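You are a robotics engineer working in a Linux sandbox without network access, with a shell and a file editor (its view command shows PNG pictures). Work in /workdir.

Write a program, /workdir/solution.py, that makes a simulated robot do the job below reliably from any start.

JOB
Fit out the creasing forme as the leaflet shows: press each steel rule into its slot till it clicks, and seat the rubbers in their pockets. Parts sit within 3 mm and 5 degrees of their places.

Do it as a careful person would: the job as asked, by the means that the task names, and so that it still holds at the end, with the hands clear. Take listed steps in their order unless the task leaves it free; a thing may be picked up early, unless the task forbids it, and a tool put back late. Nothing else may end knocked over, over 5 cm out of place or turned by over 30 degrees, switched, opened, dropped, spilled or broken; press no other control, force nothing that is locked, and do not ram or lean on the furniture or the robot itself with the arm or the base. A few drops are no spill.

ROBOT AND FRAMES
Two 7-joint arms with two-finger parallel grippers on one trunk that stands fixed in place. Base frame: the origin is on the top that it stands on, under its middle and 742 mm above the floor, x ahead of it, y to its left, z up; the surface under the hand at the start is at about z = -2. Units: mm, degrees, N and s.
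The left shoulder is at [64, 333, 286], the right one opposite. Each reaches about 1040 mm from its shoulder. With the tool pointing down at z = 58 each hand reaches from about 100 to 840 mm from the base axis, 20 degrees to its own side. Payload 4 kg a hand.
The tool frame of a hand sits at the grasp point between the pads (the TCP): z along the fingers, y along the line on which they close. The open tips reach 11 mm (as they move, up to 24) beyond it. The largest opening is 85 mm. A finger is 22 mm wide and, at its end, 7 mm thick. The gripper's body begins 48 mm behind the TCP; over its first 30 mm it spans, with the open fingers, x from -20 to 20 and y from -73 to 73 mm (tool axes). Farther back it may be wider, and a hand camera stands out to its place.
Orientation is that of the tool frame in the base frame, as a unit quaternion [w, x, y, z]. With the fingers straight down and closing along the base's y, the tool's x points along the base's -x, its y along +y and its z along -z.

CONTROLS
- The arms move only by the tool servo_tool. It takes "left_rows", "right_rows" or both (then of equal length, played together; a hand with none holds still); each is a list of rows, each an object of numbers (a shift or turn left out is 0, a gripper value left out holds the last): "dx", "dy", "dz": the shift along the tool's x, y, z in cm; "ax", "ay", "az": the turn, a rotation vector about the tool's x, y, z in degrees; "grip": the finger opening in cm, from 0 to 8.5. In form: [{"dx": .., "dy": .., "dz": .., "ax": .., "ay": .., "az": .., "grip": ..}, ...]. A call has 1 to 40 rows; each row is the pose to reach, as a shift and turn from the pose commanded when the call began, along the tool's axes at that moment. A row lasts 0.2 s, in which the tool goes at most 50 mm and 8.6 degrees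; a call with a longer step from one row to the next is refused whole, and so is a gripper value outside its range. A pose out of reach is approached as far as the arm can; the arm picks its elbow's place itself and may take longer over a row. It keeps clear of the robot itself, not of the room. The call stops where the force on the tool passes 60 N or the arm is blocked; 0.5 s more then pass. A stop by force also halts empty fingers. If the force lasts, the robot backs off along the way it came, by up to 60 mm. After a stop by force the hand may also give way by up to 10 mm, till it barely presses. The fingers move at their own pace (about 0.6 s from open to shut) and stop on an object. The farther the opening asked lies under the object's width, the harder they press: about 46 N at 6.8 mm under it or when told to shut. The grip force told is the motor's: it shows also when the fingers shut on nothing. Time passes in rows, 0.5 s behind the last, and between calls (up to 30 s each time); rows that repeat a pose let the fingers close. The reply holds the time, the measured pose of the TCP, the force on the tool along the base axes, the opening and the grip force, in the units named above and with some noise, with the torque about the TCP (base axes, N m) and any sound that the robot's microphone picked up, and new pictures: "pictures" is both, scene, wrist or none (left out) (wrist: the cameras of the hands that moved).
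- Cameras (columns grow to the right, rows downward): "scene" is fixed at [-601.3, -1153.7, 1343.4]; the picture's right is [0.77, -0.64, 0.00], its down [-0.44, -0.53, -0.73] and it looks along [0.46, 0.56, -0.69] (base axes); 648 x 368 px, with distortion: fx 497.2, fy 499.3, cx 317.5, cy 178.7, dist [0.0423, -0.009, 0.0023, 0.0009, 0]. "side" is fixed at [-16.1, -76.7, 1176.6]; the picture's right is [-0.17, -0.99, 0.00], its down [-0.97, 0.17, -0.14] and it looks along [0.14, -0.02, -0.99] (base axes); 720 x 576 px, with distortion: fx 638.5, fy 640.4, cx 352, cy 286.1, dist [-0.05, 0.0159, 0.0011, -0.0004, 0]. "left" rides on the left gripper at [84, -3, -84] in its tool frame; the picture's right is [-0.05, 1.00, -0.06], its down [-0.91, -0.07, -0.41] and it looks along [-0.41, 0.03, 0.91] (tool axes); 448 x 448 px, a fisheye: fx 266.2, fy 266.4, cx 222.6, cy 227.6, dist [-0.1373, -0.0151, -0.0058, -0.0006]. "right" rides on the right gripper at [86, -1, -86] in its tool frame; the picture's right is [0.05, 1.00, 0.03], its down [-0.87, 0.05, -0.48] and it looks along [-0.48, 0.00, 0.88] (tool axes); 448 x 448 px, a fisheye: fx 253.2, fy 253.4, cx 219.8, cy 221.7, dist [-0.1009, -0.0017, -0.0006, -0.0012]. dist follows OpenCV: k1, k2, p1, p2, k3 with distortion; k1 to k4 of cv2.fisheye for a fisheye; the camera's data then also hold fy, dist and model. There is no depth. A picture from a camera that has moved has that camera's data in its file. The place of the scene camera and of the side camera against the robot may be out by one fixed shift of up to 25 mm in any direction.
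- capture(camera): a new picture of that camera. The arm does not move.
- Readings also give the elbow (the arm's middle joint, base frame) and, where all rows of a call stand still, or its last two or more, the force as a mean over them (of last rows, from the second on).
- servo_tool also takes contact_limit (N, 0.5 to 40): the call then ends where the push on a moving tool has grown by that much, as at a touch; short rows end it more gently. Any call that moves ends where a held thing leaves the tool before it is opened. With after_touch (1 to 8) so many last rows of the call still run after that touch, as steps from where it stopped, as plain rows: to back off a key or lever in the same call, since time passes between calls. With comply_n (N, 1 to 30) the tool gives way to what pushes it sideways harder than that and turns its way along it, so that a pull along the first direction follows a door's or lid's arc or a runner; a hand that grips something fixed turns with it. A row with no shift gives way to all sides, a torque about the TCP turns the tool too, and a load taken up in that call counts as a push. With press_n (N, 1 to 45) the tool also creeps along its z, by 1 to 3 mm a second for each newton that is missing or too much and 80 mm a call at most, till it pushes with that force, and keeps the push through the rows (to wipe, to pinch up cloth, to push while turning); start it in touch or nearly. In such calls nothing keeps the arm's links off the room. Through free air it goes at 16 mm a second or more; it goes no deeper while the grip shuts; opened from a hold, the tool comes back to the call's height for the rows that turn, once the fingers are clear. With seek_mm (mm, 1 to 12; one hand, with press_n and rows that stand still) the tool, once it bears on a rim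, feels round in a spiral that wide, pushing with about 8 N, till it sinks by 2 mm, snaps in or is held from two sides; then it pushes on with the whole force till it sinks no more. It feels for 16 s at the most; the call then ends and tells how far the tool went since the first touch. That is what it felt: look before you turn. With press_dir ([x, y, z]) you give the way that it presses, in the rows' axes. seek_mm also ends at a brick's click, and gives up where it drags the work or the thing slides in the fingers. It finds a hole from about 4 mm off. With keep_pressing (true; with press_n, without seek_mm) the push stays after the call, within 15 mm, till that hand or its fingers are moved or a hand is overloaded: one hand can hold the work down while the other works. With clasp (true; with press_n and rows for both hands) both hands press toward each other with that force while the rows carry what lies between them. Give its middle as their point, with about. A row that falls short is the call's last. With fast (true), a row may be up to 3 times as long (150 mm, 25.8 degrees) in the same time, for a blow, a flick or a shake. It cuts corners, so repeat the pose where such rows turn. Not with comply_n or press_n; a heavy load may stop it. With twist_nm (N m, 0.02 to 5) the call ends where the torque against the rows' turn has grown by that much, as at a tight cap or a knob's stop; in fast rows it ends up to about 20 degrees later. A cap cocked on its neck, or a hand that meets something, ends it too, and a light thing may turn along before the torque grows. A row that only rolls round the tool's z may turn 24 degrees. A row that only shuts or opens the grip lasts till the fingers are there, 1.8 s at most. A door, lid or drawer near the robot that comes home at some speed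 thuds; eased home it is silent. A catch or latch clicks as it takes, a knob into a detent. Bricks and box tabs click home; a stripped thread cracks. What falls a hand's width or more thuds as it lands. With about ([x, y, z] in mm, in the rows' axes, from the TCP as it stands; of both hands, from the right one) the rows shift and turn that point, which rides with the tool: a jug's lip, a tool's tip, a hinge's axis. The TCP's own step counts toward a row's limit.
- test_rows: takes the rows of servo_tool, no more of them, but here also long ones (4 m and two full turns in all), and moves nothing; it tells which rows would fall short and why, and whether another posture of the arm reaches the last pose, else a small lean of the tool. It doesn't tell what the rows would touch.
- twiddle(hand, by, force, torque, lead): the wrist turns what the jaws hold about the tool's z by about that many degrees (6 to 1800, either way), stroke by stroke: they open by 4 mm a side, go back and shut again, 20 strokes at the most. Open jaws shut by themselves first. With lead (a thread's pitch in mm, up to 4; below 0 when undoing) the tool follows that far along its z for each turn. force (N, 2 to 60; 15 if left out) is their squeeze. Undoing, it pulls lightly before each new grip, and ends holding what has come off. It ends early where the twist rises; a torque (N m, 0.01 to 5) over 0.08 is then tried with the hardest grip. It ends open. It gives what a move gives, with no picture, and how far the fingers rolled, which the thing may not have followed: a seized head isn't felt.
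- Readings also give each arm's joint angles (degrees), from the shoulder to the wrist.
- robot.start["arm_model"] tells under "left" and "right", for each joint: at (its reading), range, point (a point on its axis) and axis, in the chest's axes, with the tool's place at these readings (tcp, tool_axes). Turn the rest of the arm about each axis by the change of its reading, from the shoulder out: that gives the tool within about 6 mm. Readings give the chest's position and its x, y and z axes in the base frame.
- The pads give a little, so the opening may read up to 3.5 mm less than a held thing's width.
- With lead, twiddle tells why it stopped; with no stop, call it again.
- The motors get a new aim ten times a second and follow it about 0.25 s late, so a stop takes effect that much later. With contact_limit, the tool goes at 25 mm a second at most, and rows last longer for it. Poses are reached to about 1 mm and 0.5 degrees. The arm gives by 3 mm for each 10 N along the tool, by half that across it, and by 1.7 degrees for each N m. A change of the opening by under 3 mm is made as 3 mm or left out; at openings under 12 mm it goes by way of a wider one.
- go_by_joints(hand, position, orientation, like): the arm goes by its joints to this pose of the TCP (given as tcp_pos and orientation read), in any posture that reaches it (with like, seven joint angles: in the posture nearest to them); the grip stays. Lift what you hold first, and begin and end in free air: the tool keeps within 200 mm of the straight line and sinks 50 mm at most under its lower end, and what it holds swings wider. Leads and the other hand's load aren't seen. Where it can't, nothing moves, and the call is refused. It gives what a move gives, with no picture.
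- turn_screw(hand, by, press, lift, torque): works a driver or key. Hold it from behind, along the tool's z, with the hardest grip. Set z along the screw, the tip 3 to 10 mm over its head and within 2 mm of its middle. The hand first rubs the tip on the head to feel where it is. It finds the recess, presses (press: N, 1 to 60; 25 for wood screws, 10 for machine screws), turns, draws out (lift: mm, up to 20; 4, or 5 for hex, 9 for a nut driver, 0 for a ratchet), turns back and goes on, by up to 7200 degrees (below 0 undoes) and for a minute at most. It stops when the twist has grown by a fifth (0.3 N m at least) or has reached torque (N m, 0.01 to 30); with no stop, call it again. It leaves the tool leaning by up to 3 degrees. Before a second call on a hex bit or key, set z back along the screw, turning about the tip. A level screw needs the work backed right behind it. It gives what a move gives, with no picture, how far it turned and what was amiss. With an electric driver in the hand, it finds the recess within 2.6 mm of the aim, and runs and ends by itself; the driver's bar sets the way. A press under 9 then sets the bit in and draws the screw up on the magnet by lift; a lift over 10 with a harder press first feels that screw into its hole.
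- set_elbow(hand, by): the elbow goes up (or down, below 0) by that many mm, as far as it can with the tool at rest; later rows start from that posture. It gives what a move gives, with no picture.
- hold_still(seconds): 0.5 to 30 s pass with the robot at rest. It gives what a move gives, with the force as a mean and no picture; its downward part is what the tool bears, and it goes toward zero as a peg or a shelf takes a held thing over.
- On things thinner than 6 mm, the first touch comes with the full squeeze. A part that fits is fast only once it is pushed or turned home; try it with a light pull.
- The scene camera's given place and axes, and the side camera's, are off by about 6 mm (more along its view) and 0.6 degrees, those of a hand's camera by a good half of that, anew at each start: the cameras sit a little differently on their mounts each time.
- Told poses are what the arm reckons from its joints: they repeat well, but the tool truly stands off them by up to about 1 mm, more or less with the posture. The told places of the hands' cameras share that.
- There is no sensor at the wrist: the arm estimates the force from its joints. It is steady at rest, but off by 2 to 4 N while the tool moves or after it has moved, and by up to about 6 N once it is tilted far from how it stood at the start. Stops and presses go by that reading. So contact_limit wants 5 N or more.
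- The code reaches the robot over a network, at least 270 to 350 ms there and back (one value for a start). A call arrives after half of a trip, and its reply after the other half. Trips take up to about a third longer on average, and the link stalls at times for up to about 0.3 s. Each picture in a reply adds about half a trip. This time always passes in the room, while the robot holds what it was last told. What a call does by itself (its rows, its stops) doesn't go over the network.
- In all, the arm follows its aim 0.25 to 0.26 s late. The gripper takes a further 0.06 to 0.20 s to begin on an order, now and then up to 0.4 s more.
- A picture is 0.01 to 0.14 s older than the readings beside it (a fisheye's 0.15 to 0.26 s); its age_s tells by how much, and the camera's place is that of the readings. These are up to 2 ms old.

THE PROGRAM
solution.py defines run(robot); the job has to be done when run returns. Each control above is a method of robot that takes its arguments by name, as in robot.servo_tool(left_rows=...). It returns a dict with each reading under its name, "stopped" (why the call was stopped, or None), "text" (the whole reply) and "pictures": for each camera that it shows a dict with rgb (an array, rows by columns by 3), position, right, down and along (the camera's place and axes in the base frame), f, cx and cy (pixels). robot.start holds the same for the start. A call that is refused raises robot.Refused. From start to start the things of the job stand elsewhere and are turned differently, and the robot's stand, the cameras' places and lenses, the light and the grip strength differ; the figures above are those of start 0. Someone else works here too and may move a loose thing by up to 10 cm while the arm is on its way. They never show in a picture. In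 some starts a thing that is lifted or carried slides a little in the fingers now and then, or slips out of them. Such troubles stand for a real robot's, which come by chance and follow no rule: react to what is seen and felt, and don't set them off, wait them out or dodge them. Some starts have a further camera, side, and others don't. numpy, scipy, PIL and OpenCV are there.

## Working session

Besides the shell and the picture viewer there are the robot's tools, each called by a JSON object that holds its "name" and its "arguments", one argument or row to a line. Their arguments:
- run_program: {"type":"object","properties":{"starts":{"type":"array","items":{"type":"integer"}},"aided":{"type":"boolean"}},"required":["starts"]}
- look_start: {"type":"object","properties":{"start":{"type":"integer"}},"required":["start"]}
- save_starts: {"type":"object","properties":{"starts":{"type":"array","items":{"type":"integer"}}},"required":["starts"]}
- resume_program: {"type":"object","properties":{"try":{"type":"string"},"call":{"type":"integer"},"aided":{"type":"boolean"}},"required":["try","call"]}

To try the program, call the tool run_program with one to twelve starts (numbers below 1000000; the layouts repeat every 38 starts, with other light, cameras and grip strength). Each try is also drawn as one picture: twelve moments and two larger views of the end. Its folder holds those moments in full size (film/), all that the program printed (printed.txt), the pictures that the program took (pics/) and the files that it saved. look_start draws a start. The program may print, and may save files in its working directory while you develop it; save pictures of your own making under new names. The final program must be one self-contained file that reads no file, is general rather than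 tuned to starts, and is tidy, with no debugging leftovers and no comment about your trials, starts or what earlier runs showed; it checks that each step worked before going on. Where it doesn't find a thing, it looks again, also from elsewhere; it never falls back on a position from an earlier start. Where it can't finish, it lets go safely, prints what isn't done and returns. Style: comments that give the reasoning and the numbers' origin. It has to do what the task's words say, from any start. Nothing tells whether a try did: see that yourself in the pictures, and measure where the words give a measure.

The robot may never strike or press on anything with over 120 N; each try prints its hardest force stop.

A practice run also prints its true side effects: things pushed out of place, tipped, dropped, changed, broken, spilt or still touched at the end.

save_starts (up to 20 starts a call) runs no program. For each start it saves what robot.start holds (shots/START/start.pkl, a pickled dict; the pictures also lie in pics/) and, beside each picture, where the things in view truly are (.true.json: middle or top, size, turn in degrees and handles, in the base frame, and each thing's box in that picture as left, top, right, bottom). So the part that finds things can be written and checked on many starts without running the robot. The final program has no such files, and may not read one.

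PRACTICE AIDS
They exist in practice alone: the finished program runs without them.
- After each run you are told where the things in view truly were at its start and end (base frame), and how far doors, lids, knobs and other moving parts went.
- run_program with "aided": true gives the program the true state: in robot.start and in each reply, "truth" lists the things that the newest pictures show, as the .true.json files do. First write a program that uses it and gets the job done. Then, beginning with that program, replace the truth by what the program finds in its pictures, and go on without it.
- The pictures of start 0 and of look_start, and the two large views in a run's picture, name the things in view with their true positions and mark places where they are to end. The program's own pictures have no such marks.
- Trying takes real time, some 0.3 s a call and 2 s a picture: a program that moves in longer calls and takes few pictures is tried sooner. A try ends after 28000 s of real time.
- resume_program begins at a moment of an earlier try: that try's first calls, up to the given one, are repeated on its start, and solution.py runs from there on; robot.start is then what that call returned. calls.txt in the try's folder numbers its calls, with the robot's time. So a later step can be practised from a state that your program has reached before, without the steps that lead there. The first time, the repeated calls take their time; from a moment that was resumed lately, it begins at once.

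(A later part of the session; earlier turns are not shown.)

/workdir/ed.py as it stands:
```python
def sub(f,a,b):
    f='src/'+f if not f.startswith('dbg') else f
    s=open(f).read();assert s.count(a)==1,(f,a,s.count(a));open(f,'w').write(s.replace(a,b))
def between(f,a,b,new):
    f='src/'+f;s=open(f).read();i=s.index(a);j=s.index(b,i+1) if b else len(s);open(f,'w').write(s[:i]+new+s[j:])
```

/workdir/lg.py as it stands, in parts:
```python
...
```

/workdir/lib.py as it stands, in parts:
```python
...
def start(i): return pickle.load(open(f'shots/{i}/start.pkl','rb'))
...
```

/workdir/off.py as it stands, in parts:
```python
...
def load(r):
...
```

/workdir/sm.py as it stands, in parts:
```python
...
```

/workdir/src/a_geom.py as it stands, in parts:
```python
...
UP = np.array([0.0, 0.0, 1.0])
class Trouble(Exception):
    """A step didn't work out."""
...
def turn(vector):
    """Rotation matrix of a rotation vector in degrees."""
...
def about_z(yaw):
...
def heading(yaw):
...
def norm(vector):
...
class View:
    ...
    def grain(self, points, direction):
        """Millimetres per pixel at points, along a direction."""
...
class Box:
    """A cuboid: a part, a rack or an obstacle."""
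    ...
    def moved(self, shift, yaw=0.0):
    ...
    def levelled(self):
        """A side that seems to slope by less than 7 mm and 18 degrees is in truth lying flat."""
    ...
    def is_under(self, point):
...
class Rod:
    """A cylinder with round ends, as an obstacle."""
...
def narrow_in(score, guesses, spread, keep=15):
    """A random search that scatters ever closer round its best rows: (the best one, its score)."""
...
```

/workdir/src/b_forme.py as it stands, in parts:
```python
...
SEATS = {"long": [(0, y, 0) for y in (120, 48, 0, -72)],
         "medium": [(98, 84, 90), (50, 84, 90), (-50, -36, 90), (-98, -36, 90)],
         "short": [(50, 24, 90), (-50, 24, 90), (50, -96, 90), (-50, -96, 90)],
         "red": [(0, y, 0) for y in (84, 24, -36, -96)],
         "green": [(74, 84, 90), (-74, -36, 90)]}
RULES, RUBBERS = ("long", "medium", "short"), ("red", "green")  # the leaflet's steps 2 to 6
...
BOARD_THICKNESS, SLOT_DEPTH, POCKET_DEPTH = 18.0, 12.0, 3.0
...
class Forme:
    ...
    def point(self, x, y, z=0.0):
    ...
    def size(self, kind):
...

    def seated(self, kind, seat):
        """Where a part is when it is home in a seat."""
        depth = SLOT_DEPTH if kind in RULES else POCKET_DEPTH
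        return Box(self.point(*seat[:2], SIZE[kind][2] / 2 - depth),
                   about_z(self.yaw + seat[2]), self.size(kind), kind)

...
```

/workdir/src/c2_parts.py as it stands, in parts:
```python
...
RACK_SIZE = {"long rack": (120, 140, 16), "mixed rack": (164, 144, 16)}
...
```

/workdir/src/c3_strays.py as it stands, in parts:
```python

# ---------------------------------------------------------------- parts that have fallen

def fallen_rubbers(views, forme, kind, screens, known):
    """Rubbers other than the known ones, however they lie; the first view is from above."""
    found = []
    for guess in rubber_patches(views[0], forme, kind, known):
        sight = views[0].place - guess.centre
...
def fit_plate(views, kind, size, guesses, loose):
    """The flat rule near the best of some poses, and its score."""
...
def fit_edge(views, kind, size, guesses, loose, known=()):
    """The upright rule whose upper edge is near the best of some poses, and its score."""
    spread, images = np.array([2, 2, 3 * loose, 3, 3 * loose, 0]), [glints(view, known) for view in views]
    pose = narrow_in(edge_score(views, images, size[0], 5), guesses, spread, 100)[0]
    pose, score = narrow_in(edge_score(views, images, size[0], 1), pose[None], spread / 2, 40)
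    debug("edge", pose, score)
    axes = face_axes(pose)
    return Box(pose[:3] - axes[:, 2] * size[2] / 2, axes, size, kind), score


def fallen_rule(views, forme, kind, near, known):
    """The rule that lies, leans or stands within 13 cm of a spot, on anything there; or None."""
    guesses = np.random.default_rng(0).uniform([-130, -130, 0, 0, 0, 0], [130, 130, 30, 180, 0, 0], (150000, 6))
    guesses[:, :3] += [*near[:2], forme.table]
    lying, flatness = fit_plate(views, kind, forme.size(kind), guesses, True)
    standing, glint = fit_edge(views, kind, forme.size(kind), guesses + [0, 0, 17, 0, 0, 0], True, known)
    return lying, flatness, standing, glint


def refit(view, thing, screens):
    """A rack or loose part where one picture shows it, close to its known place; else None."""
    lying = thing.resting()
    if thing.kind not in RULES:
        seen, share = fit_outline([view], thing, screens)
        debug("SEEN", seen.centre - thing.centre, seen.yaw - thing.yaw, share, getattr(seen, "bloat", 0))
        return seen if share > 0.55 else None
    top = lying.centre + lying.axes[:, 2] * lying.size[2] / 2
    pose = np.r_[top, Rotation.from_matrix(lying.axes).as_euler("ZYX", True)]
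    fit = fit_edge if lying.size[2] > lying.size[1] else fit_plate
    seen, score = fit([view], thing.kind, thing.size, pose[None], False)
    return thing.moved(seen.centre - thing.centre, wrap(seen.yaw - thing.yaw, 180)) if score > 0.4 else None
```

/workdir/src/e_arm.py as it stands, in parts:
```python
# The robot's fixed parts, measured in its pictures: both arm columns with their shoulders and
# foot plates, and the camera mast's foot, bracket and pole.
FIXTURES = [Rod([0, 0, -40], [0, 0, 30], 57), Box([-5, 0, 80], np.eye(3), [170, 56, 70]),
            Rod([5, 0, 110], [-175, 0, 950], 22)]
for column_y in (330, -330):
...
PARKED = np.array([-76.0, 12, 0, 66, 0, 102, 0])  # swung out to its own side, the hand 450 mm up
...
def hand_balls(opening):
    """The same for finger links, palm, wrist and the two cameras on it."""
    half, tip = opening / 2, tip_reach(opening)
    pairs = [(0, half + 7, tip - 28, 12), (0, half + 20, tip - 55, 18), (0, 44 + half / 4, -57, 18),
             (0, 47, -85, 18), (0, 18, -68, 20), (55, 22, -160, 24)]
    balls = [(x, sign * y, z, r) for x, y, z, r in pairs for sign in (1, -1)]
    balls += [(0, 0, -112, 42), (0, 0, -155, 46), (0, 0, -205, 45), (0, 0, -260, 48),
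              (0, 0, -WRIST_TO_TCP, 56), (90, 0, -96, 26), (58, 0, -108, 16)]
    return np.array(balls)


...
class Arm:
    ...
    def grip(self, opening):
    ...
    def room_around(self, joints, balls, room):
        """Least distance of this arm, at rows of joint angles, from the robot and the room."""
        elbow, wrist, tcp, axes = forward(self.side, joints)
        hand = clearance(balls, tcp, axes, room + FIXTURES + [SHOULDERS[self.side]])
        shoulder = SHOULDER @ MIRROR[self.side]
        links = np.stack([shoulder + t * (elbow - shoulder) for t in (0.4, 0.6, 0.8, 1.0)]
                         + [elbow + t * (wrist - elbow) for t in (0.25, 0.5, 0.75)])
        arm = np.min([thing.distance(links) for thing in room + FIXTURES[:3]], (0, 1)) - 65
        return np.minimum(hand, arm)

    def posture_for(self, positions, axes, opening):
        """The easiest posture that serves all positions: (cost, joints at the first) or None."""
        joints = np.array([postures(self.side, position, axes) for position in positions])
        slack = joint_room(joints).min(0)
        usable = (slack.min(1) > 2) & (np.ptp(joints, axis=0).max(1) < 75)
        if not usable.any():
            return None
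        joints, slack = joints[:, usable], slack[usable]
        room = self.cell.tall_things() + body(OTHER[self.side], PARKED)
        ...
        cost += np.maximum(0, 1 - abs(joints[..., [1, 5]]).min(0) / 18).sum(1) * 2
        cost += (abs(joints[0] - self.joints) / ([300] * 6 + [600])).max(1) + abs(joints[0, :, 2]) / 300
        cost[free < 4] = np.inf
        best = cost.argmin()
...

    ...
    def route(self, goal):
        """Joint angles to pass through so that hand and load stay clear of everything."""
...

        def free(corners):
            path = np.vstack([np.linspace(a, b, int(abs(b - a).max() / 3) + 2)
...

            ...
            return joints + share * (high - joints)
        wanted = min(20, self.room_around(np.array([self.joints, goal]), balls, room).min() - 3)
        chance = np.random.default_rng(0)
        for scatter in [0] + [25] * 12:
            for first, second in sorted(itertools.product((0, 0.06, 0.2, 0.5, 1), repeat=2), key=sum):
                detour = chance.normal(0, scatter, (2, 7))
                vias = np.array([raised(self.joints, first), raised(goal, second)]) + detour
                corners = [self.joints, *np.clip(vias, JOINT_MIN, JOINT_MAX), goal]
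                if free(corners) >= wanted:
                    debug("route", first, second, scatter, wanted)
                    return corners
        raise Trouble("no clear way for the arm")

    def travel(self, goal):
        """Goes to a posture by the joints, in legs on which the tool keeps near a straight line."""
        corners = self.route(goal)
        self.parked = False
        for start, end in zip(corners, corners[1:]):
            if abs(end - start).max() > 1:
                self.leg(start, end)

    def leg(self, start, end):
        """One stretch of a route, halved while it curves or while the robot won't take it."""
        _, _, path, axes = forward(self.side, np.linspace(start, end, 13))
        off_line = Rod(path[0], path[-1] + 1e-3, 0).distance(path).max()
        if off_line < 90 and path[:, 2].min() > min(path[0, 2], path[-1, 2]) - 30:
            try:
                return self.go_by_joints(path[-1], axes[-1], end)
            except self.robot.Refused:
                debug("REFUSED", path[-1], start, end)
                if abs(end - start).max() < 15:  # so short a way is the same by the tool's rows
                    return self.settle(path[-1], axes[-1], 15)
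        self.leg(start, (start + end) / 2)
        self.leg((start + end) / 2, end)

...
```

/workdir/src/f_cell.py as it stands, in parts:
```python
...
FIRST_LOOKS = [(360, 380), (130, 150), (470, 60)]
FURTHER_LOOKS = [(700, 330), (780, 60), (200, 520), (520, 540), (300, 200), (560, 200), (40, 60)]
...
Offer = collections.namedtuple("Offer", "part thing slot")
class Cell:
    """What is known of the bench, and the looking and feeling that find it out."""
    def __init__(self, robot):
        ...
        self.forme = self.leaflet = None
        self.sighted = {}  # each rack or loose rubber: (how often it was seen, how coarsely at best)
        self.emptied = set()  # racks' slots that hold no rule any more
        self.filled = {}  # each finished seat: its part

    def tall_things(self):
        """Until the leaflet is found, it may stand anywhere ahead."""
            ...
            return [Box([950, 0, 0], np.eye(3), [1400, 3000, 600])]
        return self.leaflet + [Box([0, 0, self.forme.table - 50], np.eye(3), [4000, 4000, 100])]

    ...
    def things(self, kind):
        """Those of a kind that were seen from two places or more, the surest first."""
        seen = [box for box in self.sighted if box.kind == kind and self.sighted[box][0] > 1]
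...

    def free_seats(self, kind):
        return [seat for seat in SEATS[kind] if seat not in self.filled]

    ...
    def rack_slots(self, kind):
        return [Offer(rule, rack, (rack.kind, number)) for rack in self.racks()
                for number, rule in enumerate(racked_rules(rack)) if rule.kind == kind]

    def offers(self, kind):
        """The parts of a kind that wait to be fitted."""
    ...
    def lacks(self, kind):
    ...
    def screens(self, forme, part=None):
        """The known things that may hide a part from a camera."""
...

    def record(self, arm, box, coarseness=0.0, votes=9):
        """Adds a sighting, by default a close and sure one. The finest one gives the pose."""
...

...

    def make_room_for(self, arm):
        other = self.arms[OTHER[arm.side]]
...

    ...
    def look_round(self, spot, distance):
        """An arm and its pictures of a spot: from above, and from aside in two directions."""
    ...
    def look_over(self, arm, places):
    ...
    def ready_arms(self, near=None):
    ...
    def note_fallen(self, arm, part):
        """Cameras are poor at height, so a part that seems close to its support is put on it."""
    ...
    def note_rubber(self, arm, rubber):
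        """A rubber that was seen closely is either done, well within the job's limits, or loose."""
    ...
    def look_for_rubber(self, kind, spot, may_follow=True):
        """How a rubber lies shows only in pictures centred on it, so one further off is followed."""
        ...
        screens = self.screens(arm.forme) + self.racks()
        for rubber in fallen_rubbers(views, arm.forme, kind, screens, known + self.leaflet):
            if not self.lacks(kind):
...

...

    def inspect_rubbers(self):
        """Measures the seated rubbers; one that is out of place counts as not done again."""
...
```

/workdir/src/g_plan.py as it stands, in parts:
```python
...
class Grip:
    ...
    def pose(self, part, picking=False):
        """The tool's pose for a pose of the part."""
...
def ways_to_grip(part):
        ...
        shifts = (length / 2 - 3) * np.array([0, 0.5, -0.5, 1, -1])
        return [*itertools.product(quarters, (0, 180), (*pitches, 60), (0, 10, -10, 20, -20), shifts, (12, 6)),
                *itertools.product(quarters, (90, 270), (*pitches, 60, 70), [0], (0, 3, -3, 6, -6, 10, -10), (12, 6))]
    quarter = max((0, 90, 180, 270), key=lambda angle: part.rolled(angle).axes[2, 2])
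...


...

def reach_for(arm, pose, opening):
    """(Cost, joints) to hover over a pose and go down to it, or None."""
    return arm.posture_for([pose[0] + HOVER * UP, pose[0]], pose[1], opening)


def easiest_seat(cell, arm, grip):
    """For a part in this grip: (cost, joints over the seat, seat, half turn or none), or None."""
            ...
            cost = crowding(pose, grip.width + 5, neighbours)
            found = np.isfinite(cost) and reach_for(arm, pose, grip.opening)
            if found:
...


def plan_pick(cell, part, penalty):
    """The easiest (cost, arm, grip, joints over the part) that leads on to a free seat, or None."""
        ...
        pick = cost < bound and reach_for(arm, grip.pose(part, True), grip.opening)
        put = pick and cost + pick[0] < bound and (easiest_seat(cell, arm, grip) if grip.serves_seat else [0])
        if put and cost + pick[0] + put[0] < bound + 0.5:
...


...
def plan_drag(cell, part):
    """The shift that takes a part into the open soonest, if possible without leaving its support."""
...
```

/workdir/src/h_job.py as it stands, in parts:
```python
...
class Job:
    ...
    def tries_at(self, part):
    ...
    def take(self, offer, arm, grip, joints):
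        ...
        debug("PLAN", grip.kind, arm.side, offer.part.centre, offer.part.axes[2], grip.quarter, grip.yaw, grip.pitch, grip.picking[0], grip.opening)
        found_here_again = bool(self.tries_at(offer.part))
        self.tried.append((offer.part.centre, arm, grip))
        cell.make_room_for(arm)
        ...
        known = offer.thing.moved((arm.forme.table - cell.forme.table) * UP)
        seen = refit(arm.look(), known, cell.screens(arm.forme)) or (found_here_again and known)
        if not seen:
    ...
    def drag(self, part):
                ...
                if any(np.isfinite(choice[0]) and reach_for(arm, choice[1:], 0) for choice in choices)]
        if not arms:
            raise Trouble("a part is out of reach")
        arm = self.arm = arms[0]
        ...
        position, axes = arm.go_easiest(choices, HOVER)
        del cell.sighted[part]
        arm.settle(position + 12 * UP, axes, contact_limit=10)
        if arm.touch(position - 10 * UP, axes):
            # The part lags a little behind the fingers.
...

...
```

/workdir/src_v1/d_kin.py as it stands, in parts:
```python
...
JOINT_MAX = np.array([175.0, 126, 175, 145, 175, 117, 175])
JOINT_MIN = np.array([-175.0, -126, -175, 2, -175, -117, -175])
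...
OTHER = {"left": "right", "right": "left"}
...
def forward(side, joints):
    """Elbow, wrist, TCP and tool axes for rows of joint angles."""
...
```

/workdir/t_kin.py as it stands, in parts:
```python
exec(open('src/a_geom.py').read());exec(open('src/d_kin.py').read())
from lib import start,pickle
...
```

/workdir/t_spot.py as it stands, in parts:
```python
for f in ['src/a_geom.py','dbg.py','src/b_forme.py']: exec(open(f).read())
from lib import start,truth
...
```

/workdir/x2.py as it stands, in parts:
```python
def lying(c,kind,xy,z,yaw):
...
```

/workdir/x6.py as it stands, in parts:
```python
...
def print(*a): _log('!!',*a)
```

```bash
cd /workdir && for r in runs/010_* runs/018_* runs/023_*; do echo -n "$r: "; grep '^# route' $r/log.txt | awk '{k=($5>0)?"scatter":($3+$4==0?"direct":($3+$4<=0.26?"low":"high")); c[k]++} END{for(k in c) printf "%s %d  ",k,c[k]; print ""}'; done; nproc; free -g | head -2; cat t_plan.py mk_layouts.py | head -70
```

```text
runs/010_start10: direct 23  
runs/010_start19: direct 8  
runs/010_start20: direct 8  
runs/010_start23: direct 8  
runs/010_start26: direct 8  
runs/010_start5: direct 8  
runs/018_start10: high 20  low 27  scatter 1  direct 60  
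runs/018_start18: high 1  low 5  direct 41  
runs/018_start2: high 4  low 11  direct 42  
runs/018_start4: high 5  low 13  direct 53  
runs/018_start5: high 9  low 30  direct 56  
runs/018_start7: high 3  low 16  scatter 2  direct 63  
runs/023_start1: high 56  low 89  scatter 6  direct 280  
runs/023_start6: high 72  low 107  scatter 21  direct 550  
runs/023_start8: high 51  low 102  scatter 6  direct 416  
runs/023_start9: high 37  low 99  scatter 4  direct 478  
2
               total        used        free      shared  buff/cache   available
Mem:               3           0           3           0           0           3
from off import *
import off
off.debug=off.debug_reply=lambda *a:None
Ls=pickle.load(open('layouts.pkl','rb'))
class R: pass
side=sys.argv[1]=='side'
for i in map(int,sys.argv[2:]) if sys.argv[2:] else Ls:
    l=Ls[i];r=R();r.start=start(i);c=Cell(r);c.forme=Forme(l['forme']);c.leaflet=[Box(*b) for b in l['leaflet']]
    for b in l['things']:
        b=Box(*b)
        if side and b.kind in RUBBERS: b=Box(b.centre-2*c.forme.scale*UP,b.axes@turn([90,0,0]),b.size,b.kind)
        c.sighted[b]=3,1
    for a in c.arms.values(): a.forme=c.forme
    for s,a in c.arms.items(): a.joints=PARKED;a.parked=True
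    t0=time.time();o=[]
    for kind in RULES+RUBBERS:
        if side and kind in RULES:
            for s in SEATS[kind]: c.filled[s]=c.forme.seated(kind,s)
            c.emptied|={o.slot for o in c.rack_slots(kind)}
        while c.free_seats(kind):
            P=[(plan_pick(c,p,lambda *a:0),p,t,s) for p,t,s in c.offers(kind)]
            G=[p for p in P if p[0]]
            if not G: o.append('FAIL %s %s'%(kind,[(p[1].centre[:2].round(),plan_drag(c,p[1])[:2].round()) for p in P]));break
            (cost,arm,g,j),p,t,s=max(G,key=lambda p:p[0][0])
            seat=easiest_seat(c,arm,g)[2]
            if s is None: del c.sighted[t]
            else: c.emptied.add(s)
            c.filled[seat]=c.forme.seated(kind,seat)
            for a in c.arms.values(): a.parked=a is not arm
            o.append(arm.side[0].upper()+('%s%.0f(%s%d)'%(kind[0],cost,'E'*(g.yaw%180>0),g.pitch) if cost>4.5 else ''))
        o.append('|')
    print(i,'%.0fs'%(time.time()-t0),''.join(o))
from off import *
import off
off.debug=lambda *a:None
out={}
for i in range(28):
    S=start(i);V=[View(p) for p in S['pictures'].values()];T=truth(i)
    F=[(len(f.measure(v,1.5)[0]),k,f) for k,v in enumerate(V) for f in [spot_forme(v)] if f];f=max(F)[2]
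    s=np.mean([max(t['size'])/SIZE[kind_of(t)][0] for t in T if kind_of(t) in('long','medium')])
    z=np.mean([t['foot_top_z'][0] for t in T if kind_of(t) in RUBBERS])
    v=V[max(F)[1]];f=Forme(np.r_[f.pose[:2],z+18*s,f.yaw,s]).fitted(v,[5,5,.01,1,.001],(5,3,1.5))
    L=find_leaflet(V,f);P=true_parts(T,s)
    for p in P:
        if p.kind in RUBBERS: p.centre[2]=z+8*s
    R=true_racks(P,f);U=[p for p in P if p.kind in RUBBERS]
    def rim(b): 
        g=np.array([(x,y,0) for x in np.linspace(-.5,.5,21) for y in np.linspace(-.5,.5,5)]);return b.centre+(g*b.size)@b.axes.T-4*UP
    print(i,len(R),len(U),'same %.0f'%min([a.distance(rim(b)).min() for a in U for b in U if a is not b and a.kind==b.kind]),'gaps',np.sort([min(a.distance(rim(b)).min() for a in U+R+f.boxes()+L if a is not b) for b in U]).round()[:4],sorted(set(t['name'] for t in T if not kind_of(t))))
    out[i]=dict(forme=f.pose,leaflet=[(b.centre,b.axes,b.size) for b in L],things=[(b.centre,b.axes,b.size,b.kind) for b in R+U])
pickle.dump(out,open('layouts.pkl','wb'))
```

View /workdir/start0/pics/000_scene.png

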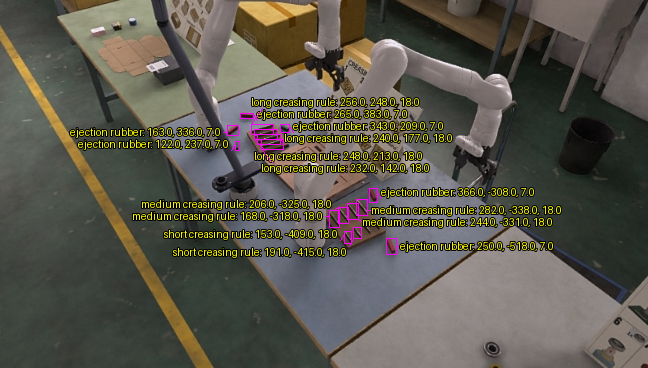

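```bash
cd /workdir && cp -r src src_v2 && cat > p1.py <<'EOF'
from ed import *
# ---- strays
between('c3_strays.py','def fallen_rule(','def refit(','''def fallen_rule(views, forme, kind, near, known, slots):
    """The rule that lies, leans or stands within 13 cm of a spot, on anything there; or None.

    It isn't one of the known ones, and it may well have dropped into one of the slots.
    """
    guesses = np.random.default_rng(0).uniform([-130, -130, 0, 0, 0, 0], [130, 130, 30, 180, 0, 0], (150000, 6))
    guesses[:, :3] += [*near[:2], forme.table]
    rule, score = fit_plate(views, kind, forme.size(kind), guesses, True)
    if score > PLATE_SEEN:
        return rule
    guesses = np.vstack([guesses + [0, 0, 17, 0, 0, 0]] + [(*box.centre[:2], box.top, box.yaw, 0, 0) for box in slots])
    rule, score = fit_edge(views, kind, forme.size(kind), guesses, True, known)
    plausible = 15 < rule.top - forme.table < 50 and norm((rule.centre - near)[:2]) < 120
    return rule if score > EDGE_SEEN and plausible else None


''')
sub('c3_strays.py','''    return Box(pose[:3] - axes[:, 2] * size[2] / 2, axes, size, kind), score''','''    return Box(pose[:3] - axes[:, 2] * size[2] / 2, axes, size, kind).levelled(), score''')
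sub('c3_strays.py','''    fit = fit_edge if lying.size[2] > lying.size[1] else fit_plate
''','''    fit, enough = (fit_edge, EDGE_SEEN) if lying.size[2] > lying.size[1] else (fit_plate, PLATE_SEEN)
''')
sub('c3_strays.py','if score > 0.4 else None','if score > enough else None')
sub('c3_strays.py','''parts that have fallen

''','''parts that have fallen

PLATE_SEEN, EDGE_SEEN = 0.4, 0.22  # scores that part a rule's face and its edge from mere clutter


''')
# ---- bench
sub('b_forme.py','''    def seated(self, kind, seat):''','''    def bench(self):
        """The forme is bolted squarely to the middle of the bench; nothing beyond counts as a part."""
        return Box(self.point(0, 0, -BOARD_THICKNESS), about_z(self.yaw), [770, 1200, 0])

    def surroundings(self):
        """Shelves, stacks and trucks may stand behind the bench and beside it."""
        axes = about_z(self.yaw)
        return [Box(self.origin + axes @ centre, axes, size) for centre, size in (
            ((980, 0, 0), (1000, 4000, 560)), ((0, 1380, 0), (4000, 1000, 560)), ((0, -1380, 0), (4000, 1000, 560)))]

    def seated(self, kind, seat):''')
sub('f_cell.py','''        return self.leaflet + [Box([0, 0, self.forme.table - 50], np.eye(3), [4000, 4000, 100])]''',
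'''        top = Box([0, 0, self.forme.table - 50], np.eye(3), [4000, 4000, 100])
        return self.leaflet + self.forme.surroundings() + [top]''')
sub('f_cell.py','''# each rack or loose rubber: (how often it was seen, how coarsely at best)''','''# each rack or loose part: (places it was seen from, how coarsely at best)''')
between('f_cell.py','''        """Those of a kind that were seen from''','    def free_seats','''        """Those of a kind that were seen closely or from two places or more, the surest first."""
        votes = {box: len(places) + 9 * (coarseness == 0)
                 for box, (places, coarseness) in self.sighted.items() if box.kind == kind}
        count = 1 if kind in RACK_SIZE else len(self.free_seats(kind))
        return sorted((box for box in votes if votes[box] > 1), key=votes.get, reverse=True)[:count]

''')
sub('f_cell.py','Offer(rule, rack, (rack.kind, number))','Offer(rule, rack, (kind, number))')
between('f_cell.py','    def record(','    def make_room_for','''    def record(self, arm, box, places=frozenset(), coarseness=0.0):
        """Adds a sighting, by default a close and sure one. The finest one gives the pose."""
        box = box.moved((self.forme.table - arm.forme.table) * UP)
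        for old in [old for old in self.sighted if old.kind == box.kind]:
            if norm(old.centre - box.centre) < 11:
                old_places, old_coarseness = self.sighted.pop(old)
                places = places | old_places
                if old_coarseness < coarseness:
                    box, coarseness = old, old_coarseness
        if self.forme.bench().is_under(box.centre):
            self.sighted[box] = places, coarseness

    def take_in(self, arm, views, finders=(spot_racks, spot_rubbers)):
        for view, finder in itertools.product(views, finders):
            for box, share in finder(view, arm.forme, self.screens(arm.forme)):
                coarseness = view.grain(box.centre, box.axes.T[:2]).max() / share ** 3
                self.record(arm, box, {tuple(np.round(view.place / 30))}, coarseness)

''')
between('f_cell.py','''        for rubber in fallen_rubbers(views''','    def inspect_rubbers','''        found = {rubber: norm((rubber.centre - spot)[:2])
                 for rubber in fallen_rubbers(views, arm.forme, kind, screens, known + self.leaflet)}
        for rubber in sorted(found, key=found.get):
            if found[rubber] < 40:
                self.note_rubber(arm, rubber)
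            elif found[rubber] < 160 and may_follow and self.lacks(kind):
                self.look_for_rubber(kind, rubber.centre, False)

    def look_for_rule(self, kind, spot):
        """Either the rack was moved, or a rule that has left it is neither fitted nor in sight."""
        arm, views = self.look_round(spot, 220)
        if not views:
            return
        self.take_in(arm, views, [spot_racks])
        racked = len(SEATS[kind]) - sum(slot[0] == kind for slot in self.emptied)
        if racked + len(self.things(kind)) >= len(self.free_seats(kind)):
            return
        known = [offer.part for other in RULES for offer in self.offers(other)]
        known += [part for part in self.filled.values() if part.kind in RULES]
        empty = [offer for offer in self.rack_slots(kind) if offer.slot in self.emptied]
        slots = [offer.part for offer in empty] + [arm.forme.seated(kind, seat) for seat in self.free_seats(kind)]
        rule = fallen_rule(views, arm.forme, kind, spot, known, slots)
        if rule:
            self.note_fallen(arm, rule)

    def search(self, kind, near=None):
        """Looks at a spot, and then from more and more places until no part of a kind is missing."""
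        look_closely = self.look_for_rule if kind in RULES else self.look_for_rubber
        if near is not None:
            self.last_seen[kind] = np.r_[near[:2], self.forme.table]
            look_closely(kind, near)
        middle = self.last_seen.get(kind, self.forme.origin)
        mesh = (160 * (i * heading(0) + j * heading(60)) for i in range(-8, 9) for j in range(-8, 9))
        spots = [middle + step for step in sorted(mesh, key=norm) if self.forme.bench().is_under(middle + step)]
        first = 0 if near is None else 7  # that spot and the ring round it
        for spot in spots[1:first]:
            if self.lacks(kind):
                look_closely(kind, spot)
        for arm, place in itertools.product(self.ready_arms(middle), FURTHER_LOOKS + FIRST_LOOKS):
            if self.lacks(kind):
                self.take_in(arm, self.look_over(arm, [place]))
        for spot in spots[first:]:
            if self.lacks(kind):
                look_closely(kind, spot)

''')
sub('f_cell.py','''        self.filled = {}  # each finished seat: its part
''','''        self.filled = {}  # each finished seat: its part
        self.last_seen = {}  # each kind: where a part of it last got away
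''')
# ---- take / drag
sub('h_job.py','''        found_here_again = bool(self.tries_at(offer.part))
''','''        # The fingers may hide a part from here. That is no loss if it was only just searched out.
        searched_out = bool(self.tries_at(offer.part)) or not offer.slot and cell.sighted[offer.thing][1] == 0
''')
sub('h_job.py','(found_here_again and known)','(searched_out and known)')
sub('h_job.py','''        if not arms:
            raise Trouble("a part is out of reach")''','''        del cell.sighted[part]
        if not arms:
            raise Trouble("a part is out of reach")''')
sub('h_job.py','''HOVER)
        del cell.sighted[part]
''','''HOVER)
''')
EOF
python3 p1.py; grep -n "^14[34][0-9]" runs/023_start1/calls.txt | cut -c1-250 | sed -n 8,14p; python3 lg.py 023_start1 1428 1446
```

```text
1437:1437 3627.8 s go_by_joints
1438:1438 3629.1 s go_by_joints
1439:1439 3629.4 s capture
1440:1440 3632.6 s servo_tool
1441:1441 3633.6 s servo_tool
1442:1442 3634.6 s servo_tool
1443:1443 3636.1 s servo_tool
1428 l go_by_joints<leg<travel [439.9 128.2 93.7] y-14.9 t20 g 60.0 0 F [2 -1 0]
1429 picture 267 take
# SEEN [-1.44 0.48 0.] -0.7073424942341404 0.9583333333333334 -0.016951607974226006
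1430 l move<settle<take [438.8 128.9 53.] y-15.4 t20 g 60.0 0 F [0 -1 0]
1431 l move<settle<take [439.2 128.9 33.4] y-15.4 t20 g 60.0 0 F [2 0 -1]
1432 l grip<take [439.4 128.8 33.9] y-15.4 t20 g 46.4 18 F [2 0 0]
1433 l move<take [438.7 128.6 48.3] y-15.4 t20 g 46.4 18 F [1 -1 -1]
1434 l move<take [439.1 128.6 93.8] y-15.5 t20 g 46.4 18 F [1 -1 0]
# route 0.06 0.06 0 1.1544476353785527
1435 l go_by_joints<leg<travel [443.8 129. 117.6] y-15.4 t19 g 46.4 18 F [2 -2 -1]
1436 l go_by_joints<leg<leg [401.7 109.5 82.4] y32.0 t40 g 46.4 18 F [1 0 -1]
1437 l go_by_joints<leg<leg [360.6 53.1 114.] y88.2 t67 g 46.4 18 F [0 2 0]
1438 l go_by_joints<leg<travel [358.8 62.8 88.6] y85.4 t70 g 46.4 18 F [-1 1 1]
1439 picture 268 put<_test_put HELD eject [-6.43 0.6 21.89] yaw -0 tilt 179
# SEAT (0, 24, 0) [-0.3 -0.23 -0.]
1440 l move<settle<put [358.5 60.9 40.2] y84.8 t69 g 46.4 18 F [-1 0 6]
1441 l move<settle<put [358.3 61. 39.7] y85.3 t69 g 46.4 18 F [-2 1 14]
1442 l move<settle<put [358.2 60.9 40.2] y85.3 t69 g 46.4 18 F [-2 0 20]
!! Setback with a red rubber: the arm falls short of a pose
1443 l move<let_go [358.2 60.9 39.3] y85.6 t68 g 46.4 18 F [0 0 2] TOUCH
1444 l grip<let_go [358.2 60.8 39.5] y84.9 t68 g 54.4 0 F [-1 2 2]
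1445 l move<back_off<let_go [357.5 60.9 99.2] y85.0 t68 g 54.4 0 F [0 1 -1]
# route 0.06 0 0 12.15769898412313
1446 l go_by_joints<leg<travel [359.7 52.8 123.2] y87.8 t65 g 54.4 0 F [-1 2 0]
```

```bash
cd /workdir && cat vp.py vc.py; python3 sm.py 023_start1 | cut -c1-400; python3 lg.py 023_start1 1380 1520 picture | cut -c1-80
```

```text
from off import *
# usage: vp.py cols zoom [y0] run:pic,pic ...
cols=int(sys.argv[1]);z=float(sys.argv[2]);ims=[];y0=130;A=sys.argv[3:]
if ':' not in A[0]: y0=int(A.pop(0))
for a in A:
    r,ks=a.split(':');L=load(r)
    for k in ks.split(','):
        im=bgr(L['pics'][int(k)]['view'].rgb)
        if z>1.3: im=im[y0:y0+220,114:334]
        ims.append(label(cv2.resize(im,None,fx=z,fy=z,interpolation=cv2.INTER_CUBIC),r[4:]+':'+k))
cv2.imwrite('v/a.png',mont(ims,cols))
from off import *
# vc.py cols n crop run:call,call ... -> the first n pictures after each call (upper middle crop)
cols,n,h=map(int,sys.argv[1:4]);ims=[]
for a in sys.argv[4:]:
    r,cs=a.split(':');P=pickle.load(open(f'runs/{r}/log.pkl','rb'))['pics']
    for c in cs.split(','):
        for p in [p for p in P if p['call']>=int(c)][:n]:
            im=bgr(cv2.imdecode(p['pic']['rgb'],1));y0=max(0,(180 if 'look_at' in p['who'] else 250)-h//2);y0=min(y0,448-h)
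            ims.append(label(im[y0:y0+h,224-h//2:224+h//2].copy(),r[9:]+':%d'%p['call']))
cv2.imwrite('v/a.png',mont(ims,cols))
023_start1 
  long 54:DROP 77:miss 95:miss 111:miss 134:miss 155:miss 166:FAILED long too many setbacks with a long rule 
  medium 179:DROP 252:noclick 264:refused 289:ok medium 
  medium 299:DROP 355:ok medium 
  medium 366:DROP 438:noclick 452:refused 478:ok medium 
  medium 488:DROP 514:refused 515:refused 516:refused 543:ok medium 
  short 553:DROP 564:drag 585:drag 645:ok short 
  short 655:DROP 812:ok short 818:miss 
  short 846:DROP 865:miss 890:miss 937:ok short 949:miss 1090:miss 1113:miss 1134:miss 1154:miss 1274:miss 1287:FAILED short too many setbacks with a short rule 
  red 1302:DROP 1333:ok red 
  red 1350:DROP 1403:ok red 
  red 1413:DROP 1442:the arm falls short of a pose 1456:notthere 1471:refused 1479:met 1517:ok red 1517:drag 
  red 1554:DROP 1588:refused 1601:ok red 
  green 1628:DROP 1631:refused 1631:refused 1633:refused 1641:notthere 1718:notthere 1798:ok green 
  green 1808:DROP 1833:ok green 1845:All rules are clicked in and all rubbers seated.
1380 picture 260 look_at<look_round<look_for_rubber
1388 picture 261 take
1395 picture 262 put<_test_put HELD eject [0.72 0.24 22.6] yaw -0 tilt 0
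1406 picture 263 take
1417 picture 264 look_at<look_round<look_for_rubber
1419 picture 265 look_at<look_round<look_for_rubber
1424 picture 266 look_at<look_round<look_for_rubber
1429 picture 267 take
1439 picture 268 put<_test_put HELD eject [-6.43 0.6 21.89] yaw -0 tilt 179
1449 picture 269 look_at<look_round<look_for_rubber
1451 picture 270 look_at<look_round<look_for_rubber
1453 picture 271 look_at<look_round<look_for_rubber
1456 picture 272 take
1461 picture 273 look_at<look_round<look_for_rubber
1463 picture 274 look_at<look_round<look_for_rubber
1465 picture 275 look_at<look_round<look_for_rubber
1475 picture 276 take
1485 picture 277 look_at<look_round<look_for_rubber
1487 picture 278 look_at<look_round<look_for_rubber
1492 picture 279 look_at<look_round<look_for_rubber
1502 picture 280 take
1510 picture 281 put<_test_put HELD eject [-5.85 0.39 23.3] yaw -0 tilt 179
```

```bash
cd /workdir && python3 vp.py 3 1 023_start1:269,270,271; python3 lg.py 023_start1 1500 1517
```

```text
1500 l go_by_joints<leg<leg [456.8 124.9 171.2] y-136.2 t70 g 60.4 0 F [3 -1 1]
1501 l go_by_joints<leg<travel [362.5 109.4 89.3] y-95.5 t70 g 60.4 0 F [4 -2 2]
1502 picture 280 take
# SEEN [0. 0. 0.] 0.0 0.0 0
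1503 l move<settle<take [362.8 109.8 48.4] y-95.6 t70 g 60.4 0 F [4 -1 2]
1504 l move<settle<take [362.8 109.8 28.9] y-95.6 t70 g 60.4 0 F [4 -1 1]
1505 l grip<take [362.7 109.9 29.2] y-95.6 t70 g 46.0 18 F [3 -1 1]
1506 l move<take [362.3 110. 43.5] y-95.6 t70 g 46.0 18 F [3 -1 2]
1507 l move<take [362.7 110.3 89.8] y-95.6 t70 g 46.0 18 F [3 -2 1]
# route 0.2 0 0 2.020964935240343
1508 l go_by_joints<leg<travel [456.8 125.8 171.3] y-135.7 t70 g 46.0 18 F [3 -1 2]
1509 l go_by_joints<leg<travel [360.7 96.3 94.] y85.3 t20 g 46.0 18 F [1 -1 -1]
1510 picture 281 put<_test_put HELD eject [-5.85 0.39 23.3] yaw -0 tilt 179
# SEAT (0, 24, 0) [-0.01 -0.18 -0.]
1511 l move<settle<put [361.6 95.8 43.4] y84.8 t20 g 46.0 18 F [1 -2 0]
1512 l move<touch<put [361.7 95.3 34.7] y84.7 t20 g 46.0 18 F [1 -1 1] TOUCH
# SHORT red 0.38015770466256527 0.38015770466256527 [-0.67 0.59 -0.16]
1513 l press<put<_test_put [361.7 95.3 34.5] y84.7 t21 g 46.4 18 F [-2 2 12]
1514 l press<ease<put [361.8 95.1 34.6] y84.7 t20 g 46.0 18 F [0 -1 3]
1515 l grip<put<_test_put [361.9 95.2 33.4] y84.7 t20 g 52.4 0 F [1 -1 0]
1516 l move<put<_test_put [361.2 95.1 48.7] y84.7 t20 g 52.4 0 F [1 -1 0]
1517 l move<put<_test_put [360.9 96.2 94.8] y85.2 t20 g 52.4 0 F [2 -1 -1]
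# TEST ok red
# DRAG [477.32 -84.36 -2.44] [0. 1. 0.] [-21.49 -82.24 0.]
# route 0.5 0 0 13.560422620899402
```

View /workdir/v/a.png

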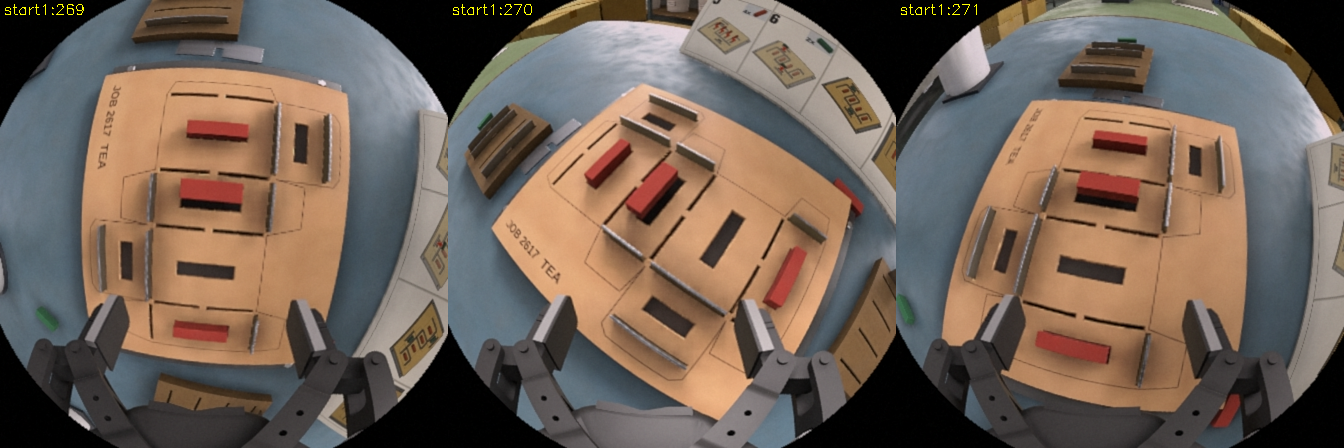

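```bash
cd /workdir && cat > p2.py <<'EOF'
from ed import *
sub('d_kin.py','balls += [(0, 0, -112, 42), (0, 0, -155, 46),','balls += [(0, 0, -112, 42), (-20, 0, -100, 33), (0, 0, -155, 46),')
sub('g_plan.py','(*pitches, 60, 70)','(*pitches, 60)')
sub('d_kin.py','''# foot plates, and the camera mast's foot, bracket and pole.''','''# foot plates, and the camera mast's foot, bracket and pole. A wall keeps arms from reaching round
# the back of the mast, where they would be caught.''')
sub('d_kin.py','''Rod([5, 0, 110], [-175, 0, 950], 22)]''','''Rod([5, 0, 110], [-175, 0, 950], 22), Box([-574, 0, 425], turn([0, -12, 0]), [1000, 60, 2000])]''')
sub('e_arm.py','room + FIXTURES[:3]]','room + FIXTURES[:4]]')
between('e_arm.py','        def free(corners):','    def travel(','''        wanted = min(20, self.room_around(np.array([self.joints, goal]), balls, room).min() - 3)

        def corners(vias):
            return [self.joints, *np.clip(vias.reshape(2, 7), JOINT_MIN + 12, JOINT_MAX - 2), goal]

        def merit(vias):
            """Above zero for a clear way, and the higher the shorter and lower the hand's path is."""
            ends = corners(vias)
            path = np.vstack([np.linspace(a, b, int(abs(b - a).max() / 3) + 2) for a, b in zip(ends, ends[1:])])
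            lack = np.maximum(wanted - self.room_around(path, balls, room), 0).sum()
            tcp = forward(self.side, path)[2]
            effort = norm(np.diff(tcp, axis=0)).sum() + 2 * tcp[:, 2].max() + 3 * len(path)
            return 1e4 * (lack == 0) - 5 * lack - effort

        def raised(joints, share):
            """Part of the way to an upright upper arm with the hand hanging high."""
            high = joints * [1, 0, 1, 0, 1, 0, 1] + [0, 0, 0, 80, 0, 95 * np.sign(joints[5]), 0]
            return joints + share * (high - joints)
        shares = sorted(itertools.product((0, 0.06, 0.2, 0.5, 1), repeat=2), key=sum)
        plain = np.array([np.r_[raised(self.joints, first), raised(goal, second)] for first, second in shares])
        for vias in plain[:9 if self.holds else None]:
            if merit(vias) > 0:
                debug("route", *shares[np.flatnonzero((plain == vias).all(1))[0]], 0, wanted)
                return corners(vias)
        scattered = np.repeat(plain, 12, 0) + np.random.default_rng(0).normal(0, 25, (12 * len(plain), 14))
        vias, best = narrow_in(lambda rows: [merit(row) for row in rows],
                               np.vstack([plain, scattered, np.tile(PARKED, 2)]), 12, 5)
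        debug("route searched", best - 1e4, 1, wanted, max(map(merit, plain)) - 1e4, self.holds)
        if best < 0:
            raise Trouble("no clear way for the arm")
        return corners(vias)

''')
sub('e_arm.py','np.clip(vias.reshape(2, 7), JOINT_MIN + 12, JOINT_MAX - 2)','np.clip(vias.reshape(2, 7), JOINT_MIN, JOINT_MAX)')
# carrying: prefer the posture nearest to the pick
sub('e_arm.py','''    def posture_for(self, positions, axes, opening):
        """The easiest posture that serves all positions: (cost, joints at the first) or None."""''',
'''    def posture_for(self, positions, axes, opening, carried_from=None):
        """The easiest posture that serves all positions: (cost, joints at the first) or None.

        The way there counts for more if a part is carried along it, from the given joint angles.
        """''')
sub('e_arm.py','''        cost += (abs(joints[0] - self.joints) / ([300] * 6 + [600])).max(1) + abs(joints[0, :, 2]) / 300
''','''        way = joints[0] - self.joints if carried_from is None else 2.5 * (joints[0] - carried_from)
        cost += (abs(way) / ([300] * 6 + [600])).max(1) + abs(joints[0, :, 2]) / 300
''')
sub('g_plan.py','''def reach_for(arm, pose, opening):''','''def reach_for(arm, pose, opening, carried_from=None):''')
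sub('g_plan.py','''pose[0]], pose[1], opening)''','''pose[0]], pose[1], opening, carried_from)''')
sub('g_plan.py','''def easiest_seat(cell, arm, grip):''','''def easiest_seat(cell, arm, grip, carried_from=None):''')
sub('g_plan.py','''reach_for(arm, pose, grip.opening)''','''reach_for(arm, pose, grip.opening, carried_from)''')
sub('g_plan.py','''(easiest_seat(cell, arm, grip) if''','''(easiest_seat(cell, arm, grip, pick[1]) if''')
sub('h_job.py','''easiest_seat(cell, arm, grip)''','''easiest_seat(cell, arm, grip, arm.joints)''')
EOF
python3 p2.py
cat > t_route.py <<'EOF'
from off import *
import off
R_=[]
def debug(*a):
    if a[0].startswith('route'): R_.append(a)
off.debug=debug;off.debug_reply=lambda *a:None
Ls=pickle.load(open('layouts.pkl','rb'))
class R: pass
for i in map(int,sys.argv[1:]) if sys.argv[1:] else Ls:
    l=Ls[i];r=R();r.start=start(i);c=Cell(r);c.forme=Forme(l['forme']);c.leaflet=[Box(*b) for b in l['leaflet']]
    for b in l['things']: c.sighted[Box(*b)]={1,2,3},1
    for a in c.arms.values(): a.forme=c.forme
    for s,a in c.arms.items(): a.joints=PARKED;a.parked=True
    t0=time.time();o=[];H=[];off_=0
    def go(arm,j,holds):
        global off_
        arm.holds=holds
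        try: C=arm.route(j)
        except Trouble: o.append('NOWAY');arm.joints=j;return
        P=np.vstack([forward(arm.side,np.linspace(a,b,20))[2] for a,b in zip(C,C[1:])])
        if R_[-1][0]!='route': o.append('*' if holds else '.')
        if holds: H.append(P[:,2].max());off_+=not all(c.forme.bench().is_under(p) for p in P)
        arm.joints=j
    for kind in RULES+RUBBERS:
        while c.free_seats(kind):
            P=[(plan_pick(c,p,lambda *a:0),p,t,s) for p,t,s in c.offers(kind)]
            G=[p for p in P if p[0]]
            if not G: o.append('FAIL %s %s'%(kind,[(p[1].centre[:2].round(),plan_drag(c,p[1])[:2].round()) for p in P]));break
            (cost,arm,g,j),p,t,s=max(G,key=lambda p:p[0][0]-3*p[0][1].parked)
            oth=c.arms[OTHER[arm.side]]
            if not oth.parked: go(oth,PARKED,False)
            arm.opening=g.opening;go(arm,j,False);arm.opening=g.width
            _,j2,seat,_=easiest_seat(c,arm,g,j);go(arm,j2,True)
            if s is None: del c.sighted[t]
            else: c.emptied.add(s)
            c.filled[seat]=c.forme.seated(kind,seat)
            for a in c.arms.values(): a.parked=a is not arm
            o.append(arm.side[0].upper()+('%s%.0f(%s%d)'%(kind[0],cost,'E'*(g.yaw%180>0),g.pitch) if cost>7 else ''))
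        o.append('|')
    print(i,'%.0fs'%(time.time()-t0),''.join(o),np.sort(H)[::-1][:5].round(),off_,all(c.forme.bench().is_under(Box(*b).centre) for b in l['things']),flush=True)
EOF
(python3 t_route.py $(seq 0 13) > o1.txt 2>&1 &) ; python3 t_route.py $(seq 14 27) > o2.txt 2>&1; sleep 20; cat o1.txt o2.txt
```

```text
Traceback (most recent call last):
  File "/workdir/t_route.py", line 33, in <module>
    _,j2,seat,_=easiest_seat(c,arm,g,j);go(arm,j2,True)
                ~~~~~~~~~~~~^^^^^^^^^^^
TypeError: easiest_seat() takes 3 positional arguments but 4 were given
Traceback (most recent call last):
  File "/workdir/t_route.py", line 33, in <module>
    _,j2,seat,_=easiest_seat(c,arm,g,j);go(arm,j2,True)
                ~~~~~~~~~~~~^^^^^^^^^^^
TypeError: easiest_seat() takes 3 positional arguments but 4 were givenTraceback (most recent call last):
  File "/workdir/p2.py", line 2, in <module>
    sub('d_kin.py','balls += [(0, 0, -112, 42), (0, 0, -155, 46),','balls += [(0, 0, -112, 42), (-20, 0, -100, 33), (0, 0, -155, 46),')
    ~~~^^^^^^^^^^^^^^^^^^^^^^^^^^^^^^^^^^^^^^^^^^^^^^^^^^^^^^^^^^^^^^^^^^^^^^^^^^^^^^^^^^^^^^^^^^^^^^^^^^^^^^^^^^^^^^^^^^^^^^^^^^^^^^^^
  File "/workdir/ed.py", line 3, in sub
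    s=open(f).read();assert s.count(a)==1,(f,a,s.count(a));open(f,'w').write(s.replace(a,b))
                            ^^^^^^^^^^^^^
AssertionError: ('src/d_kin.py', 'balls += [(0, 0, -112, 42), (0, 0, -155, 46),', 0)
```

```bash
cd /workdir && cat > ed.py <<'EOF'
import glob
def _find(a):
    F=[f for f in sorted(glob.glob('src/*.py')) for _ in range(open(f).read().count(a))]
    assert len(F)==1,(a,F);return F[0]
def sub(*x):
    a,b=x[-2:];f=_find(a);s=open(f).read();open(f,'w').write(s.replace(a,b))
def between(*x):
    a,b,new=x[-3:];f=_find(a);s=open(f).read();i=s.index(a);j=s.index(b,i+1) if b else len(s);open(f,'w').write(s[:i]+new+s[j:])
EOF
sed -i "s/sub('h_job.py','''easiest_seat(cell, arm, grip)''','''easiest_seat(cell, arm, grip, arm.joints)''')/sub('''holds and easiest_seat(cell, arm, grip)''','''holds and easiest_seat(cell, arm, grip, arm.joints)''')/" p2.py; python3 p2.py && { (python3 t_route.py $(seq 0 13) > o1.txt 2>&1 &) ; timeout 550 python3 t_route.py $(seq 14 27) > o2.txt 2>&1; sleep 20; cat o1.txt o2.txt; }
```

```text
Traceback (most recent call last):
  File "/workdir/t_route.py", line 40, in <module>
    print(i,'%.0fs'%(time.time()-t0),''.join(o),np.sort(H)[::-1][:5].round(),off_,all(c.forme.bench().is_under(Box(*b).centre) for b in l['things']),flush=True)
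    ~~~~~^^^^^^^^^^^^^^^^^^^^^^^^^^^^^^^^^^^^^^^^^^^^^^^^^^^^^^^^^^^^^^^^^^^^^^^^^^^^^^^^^^^^^^^^^^^^^^^^^^^^^^^^^^^^^^^^^^^^^^^^^^^^^^^^^^^^^^^^^^^^^^^^^^^^^^^
TypeError: print() got an unexpected keyword argument 'flush'
Traceback (most recent call last):
  File "/workdir/t_route.py", line 40, in <module>
    print(i,'%.0fs'%(time.time()-t0),''.join(o),np.sort(H)[::-1][:5].round(),off_,all(c.forme.bench().is_under(Box(*b).centre) for b in l['things']),flush=True)
    ~~~~~^^^^^^^^^^^^^^^^^^^^^^^^^^^^^^^^^^^^^^^^^^^^^^^^^^^^^^^^^^^^^^^^^^^^^^^^^^^^^^^^^^^^^^^^^^^^^^^^^^^^^^^^^^^^^^^^^^^^^^^^^^^^^^^^^^^^^^^^^^^^^^^^^^^^^^^
TypeError: print() got an unexpected keyword argument 'flush'
```

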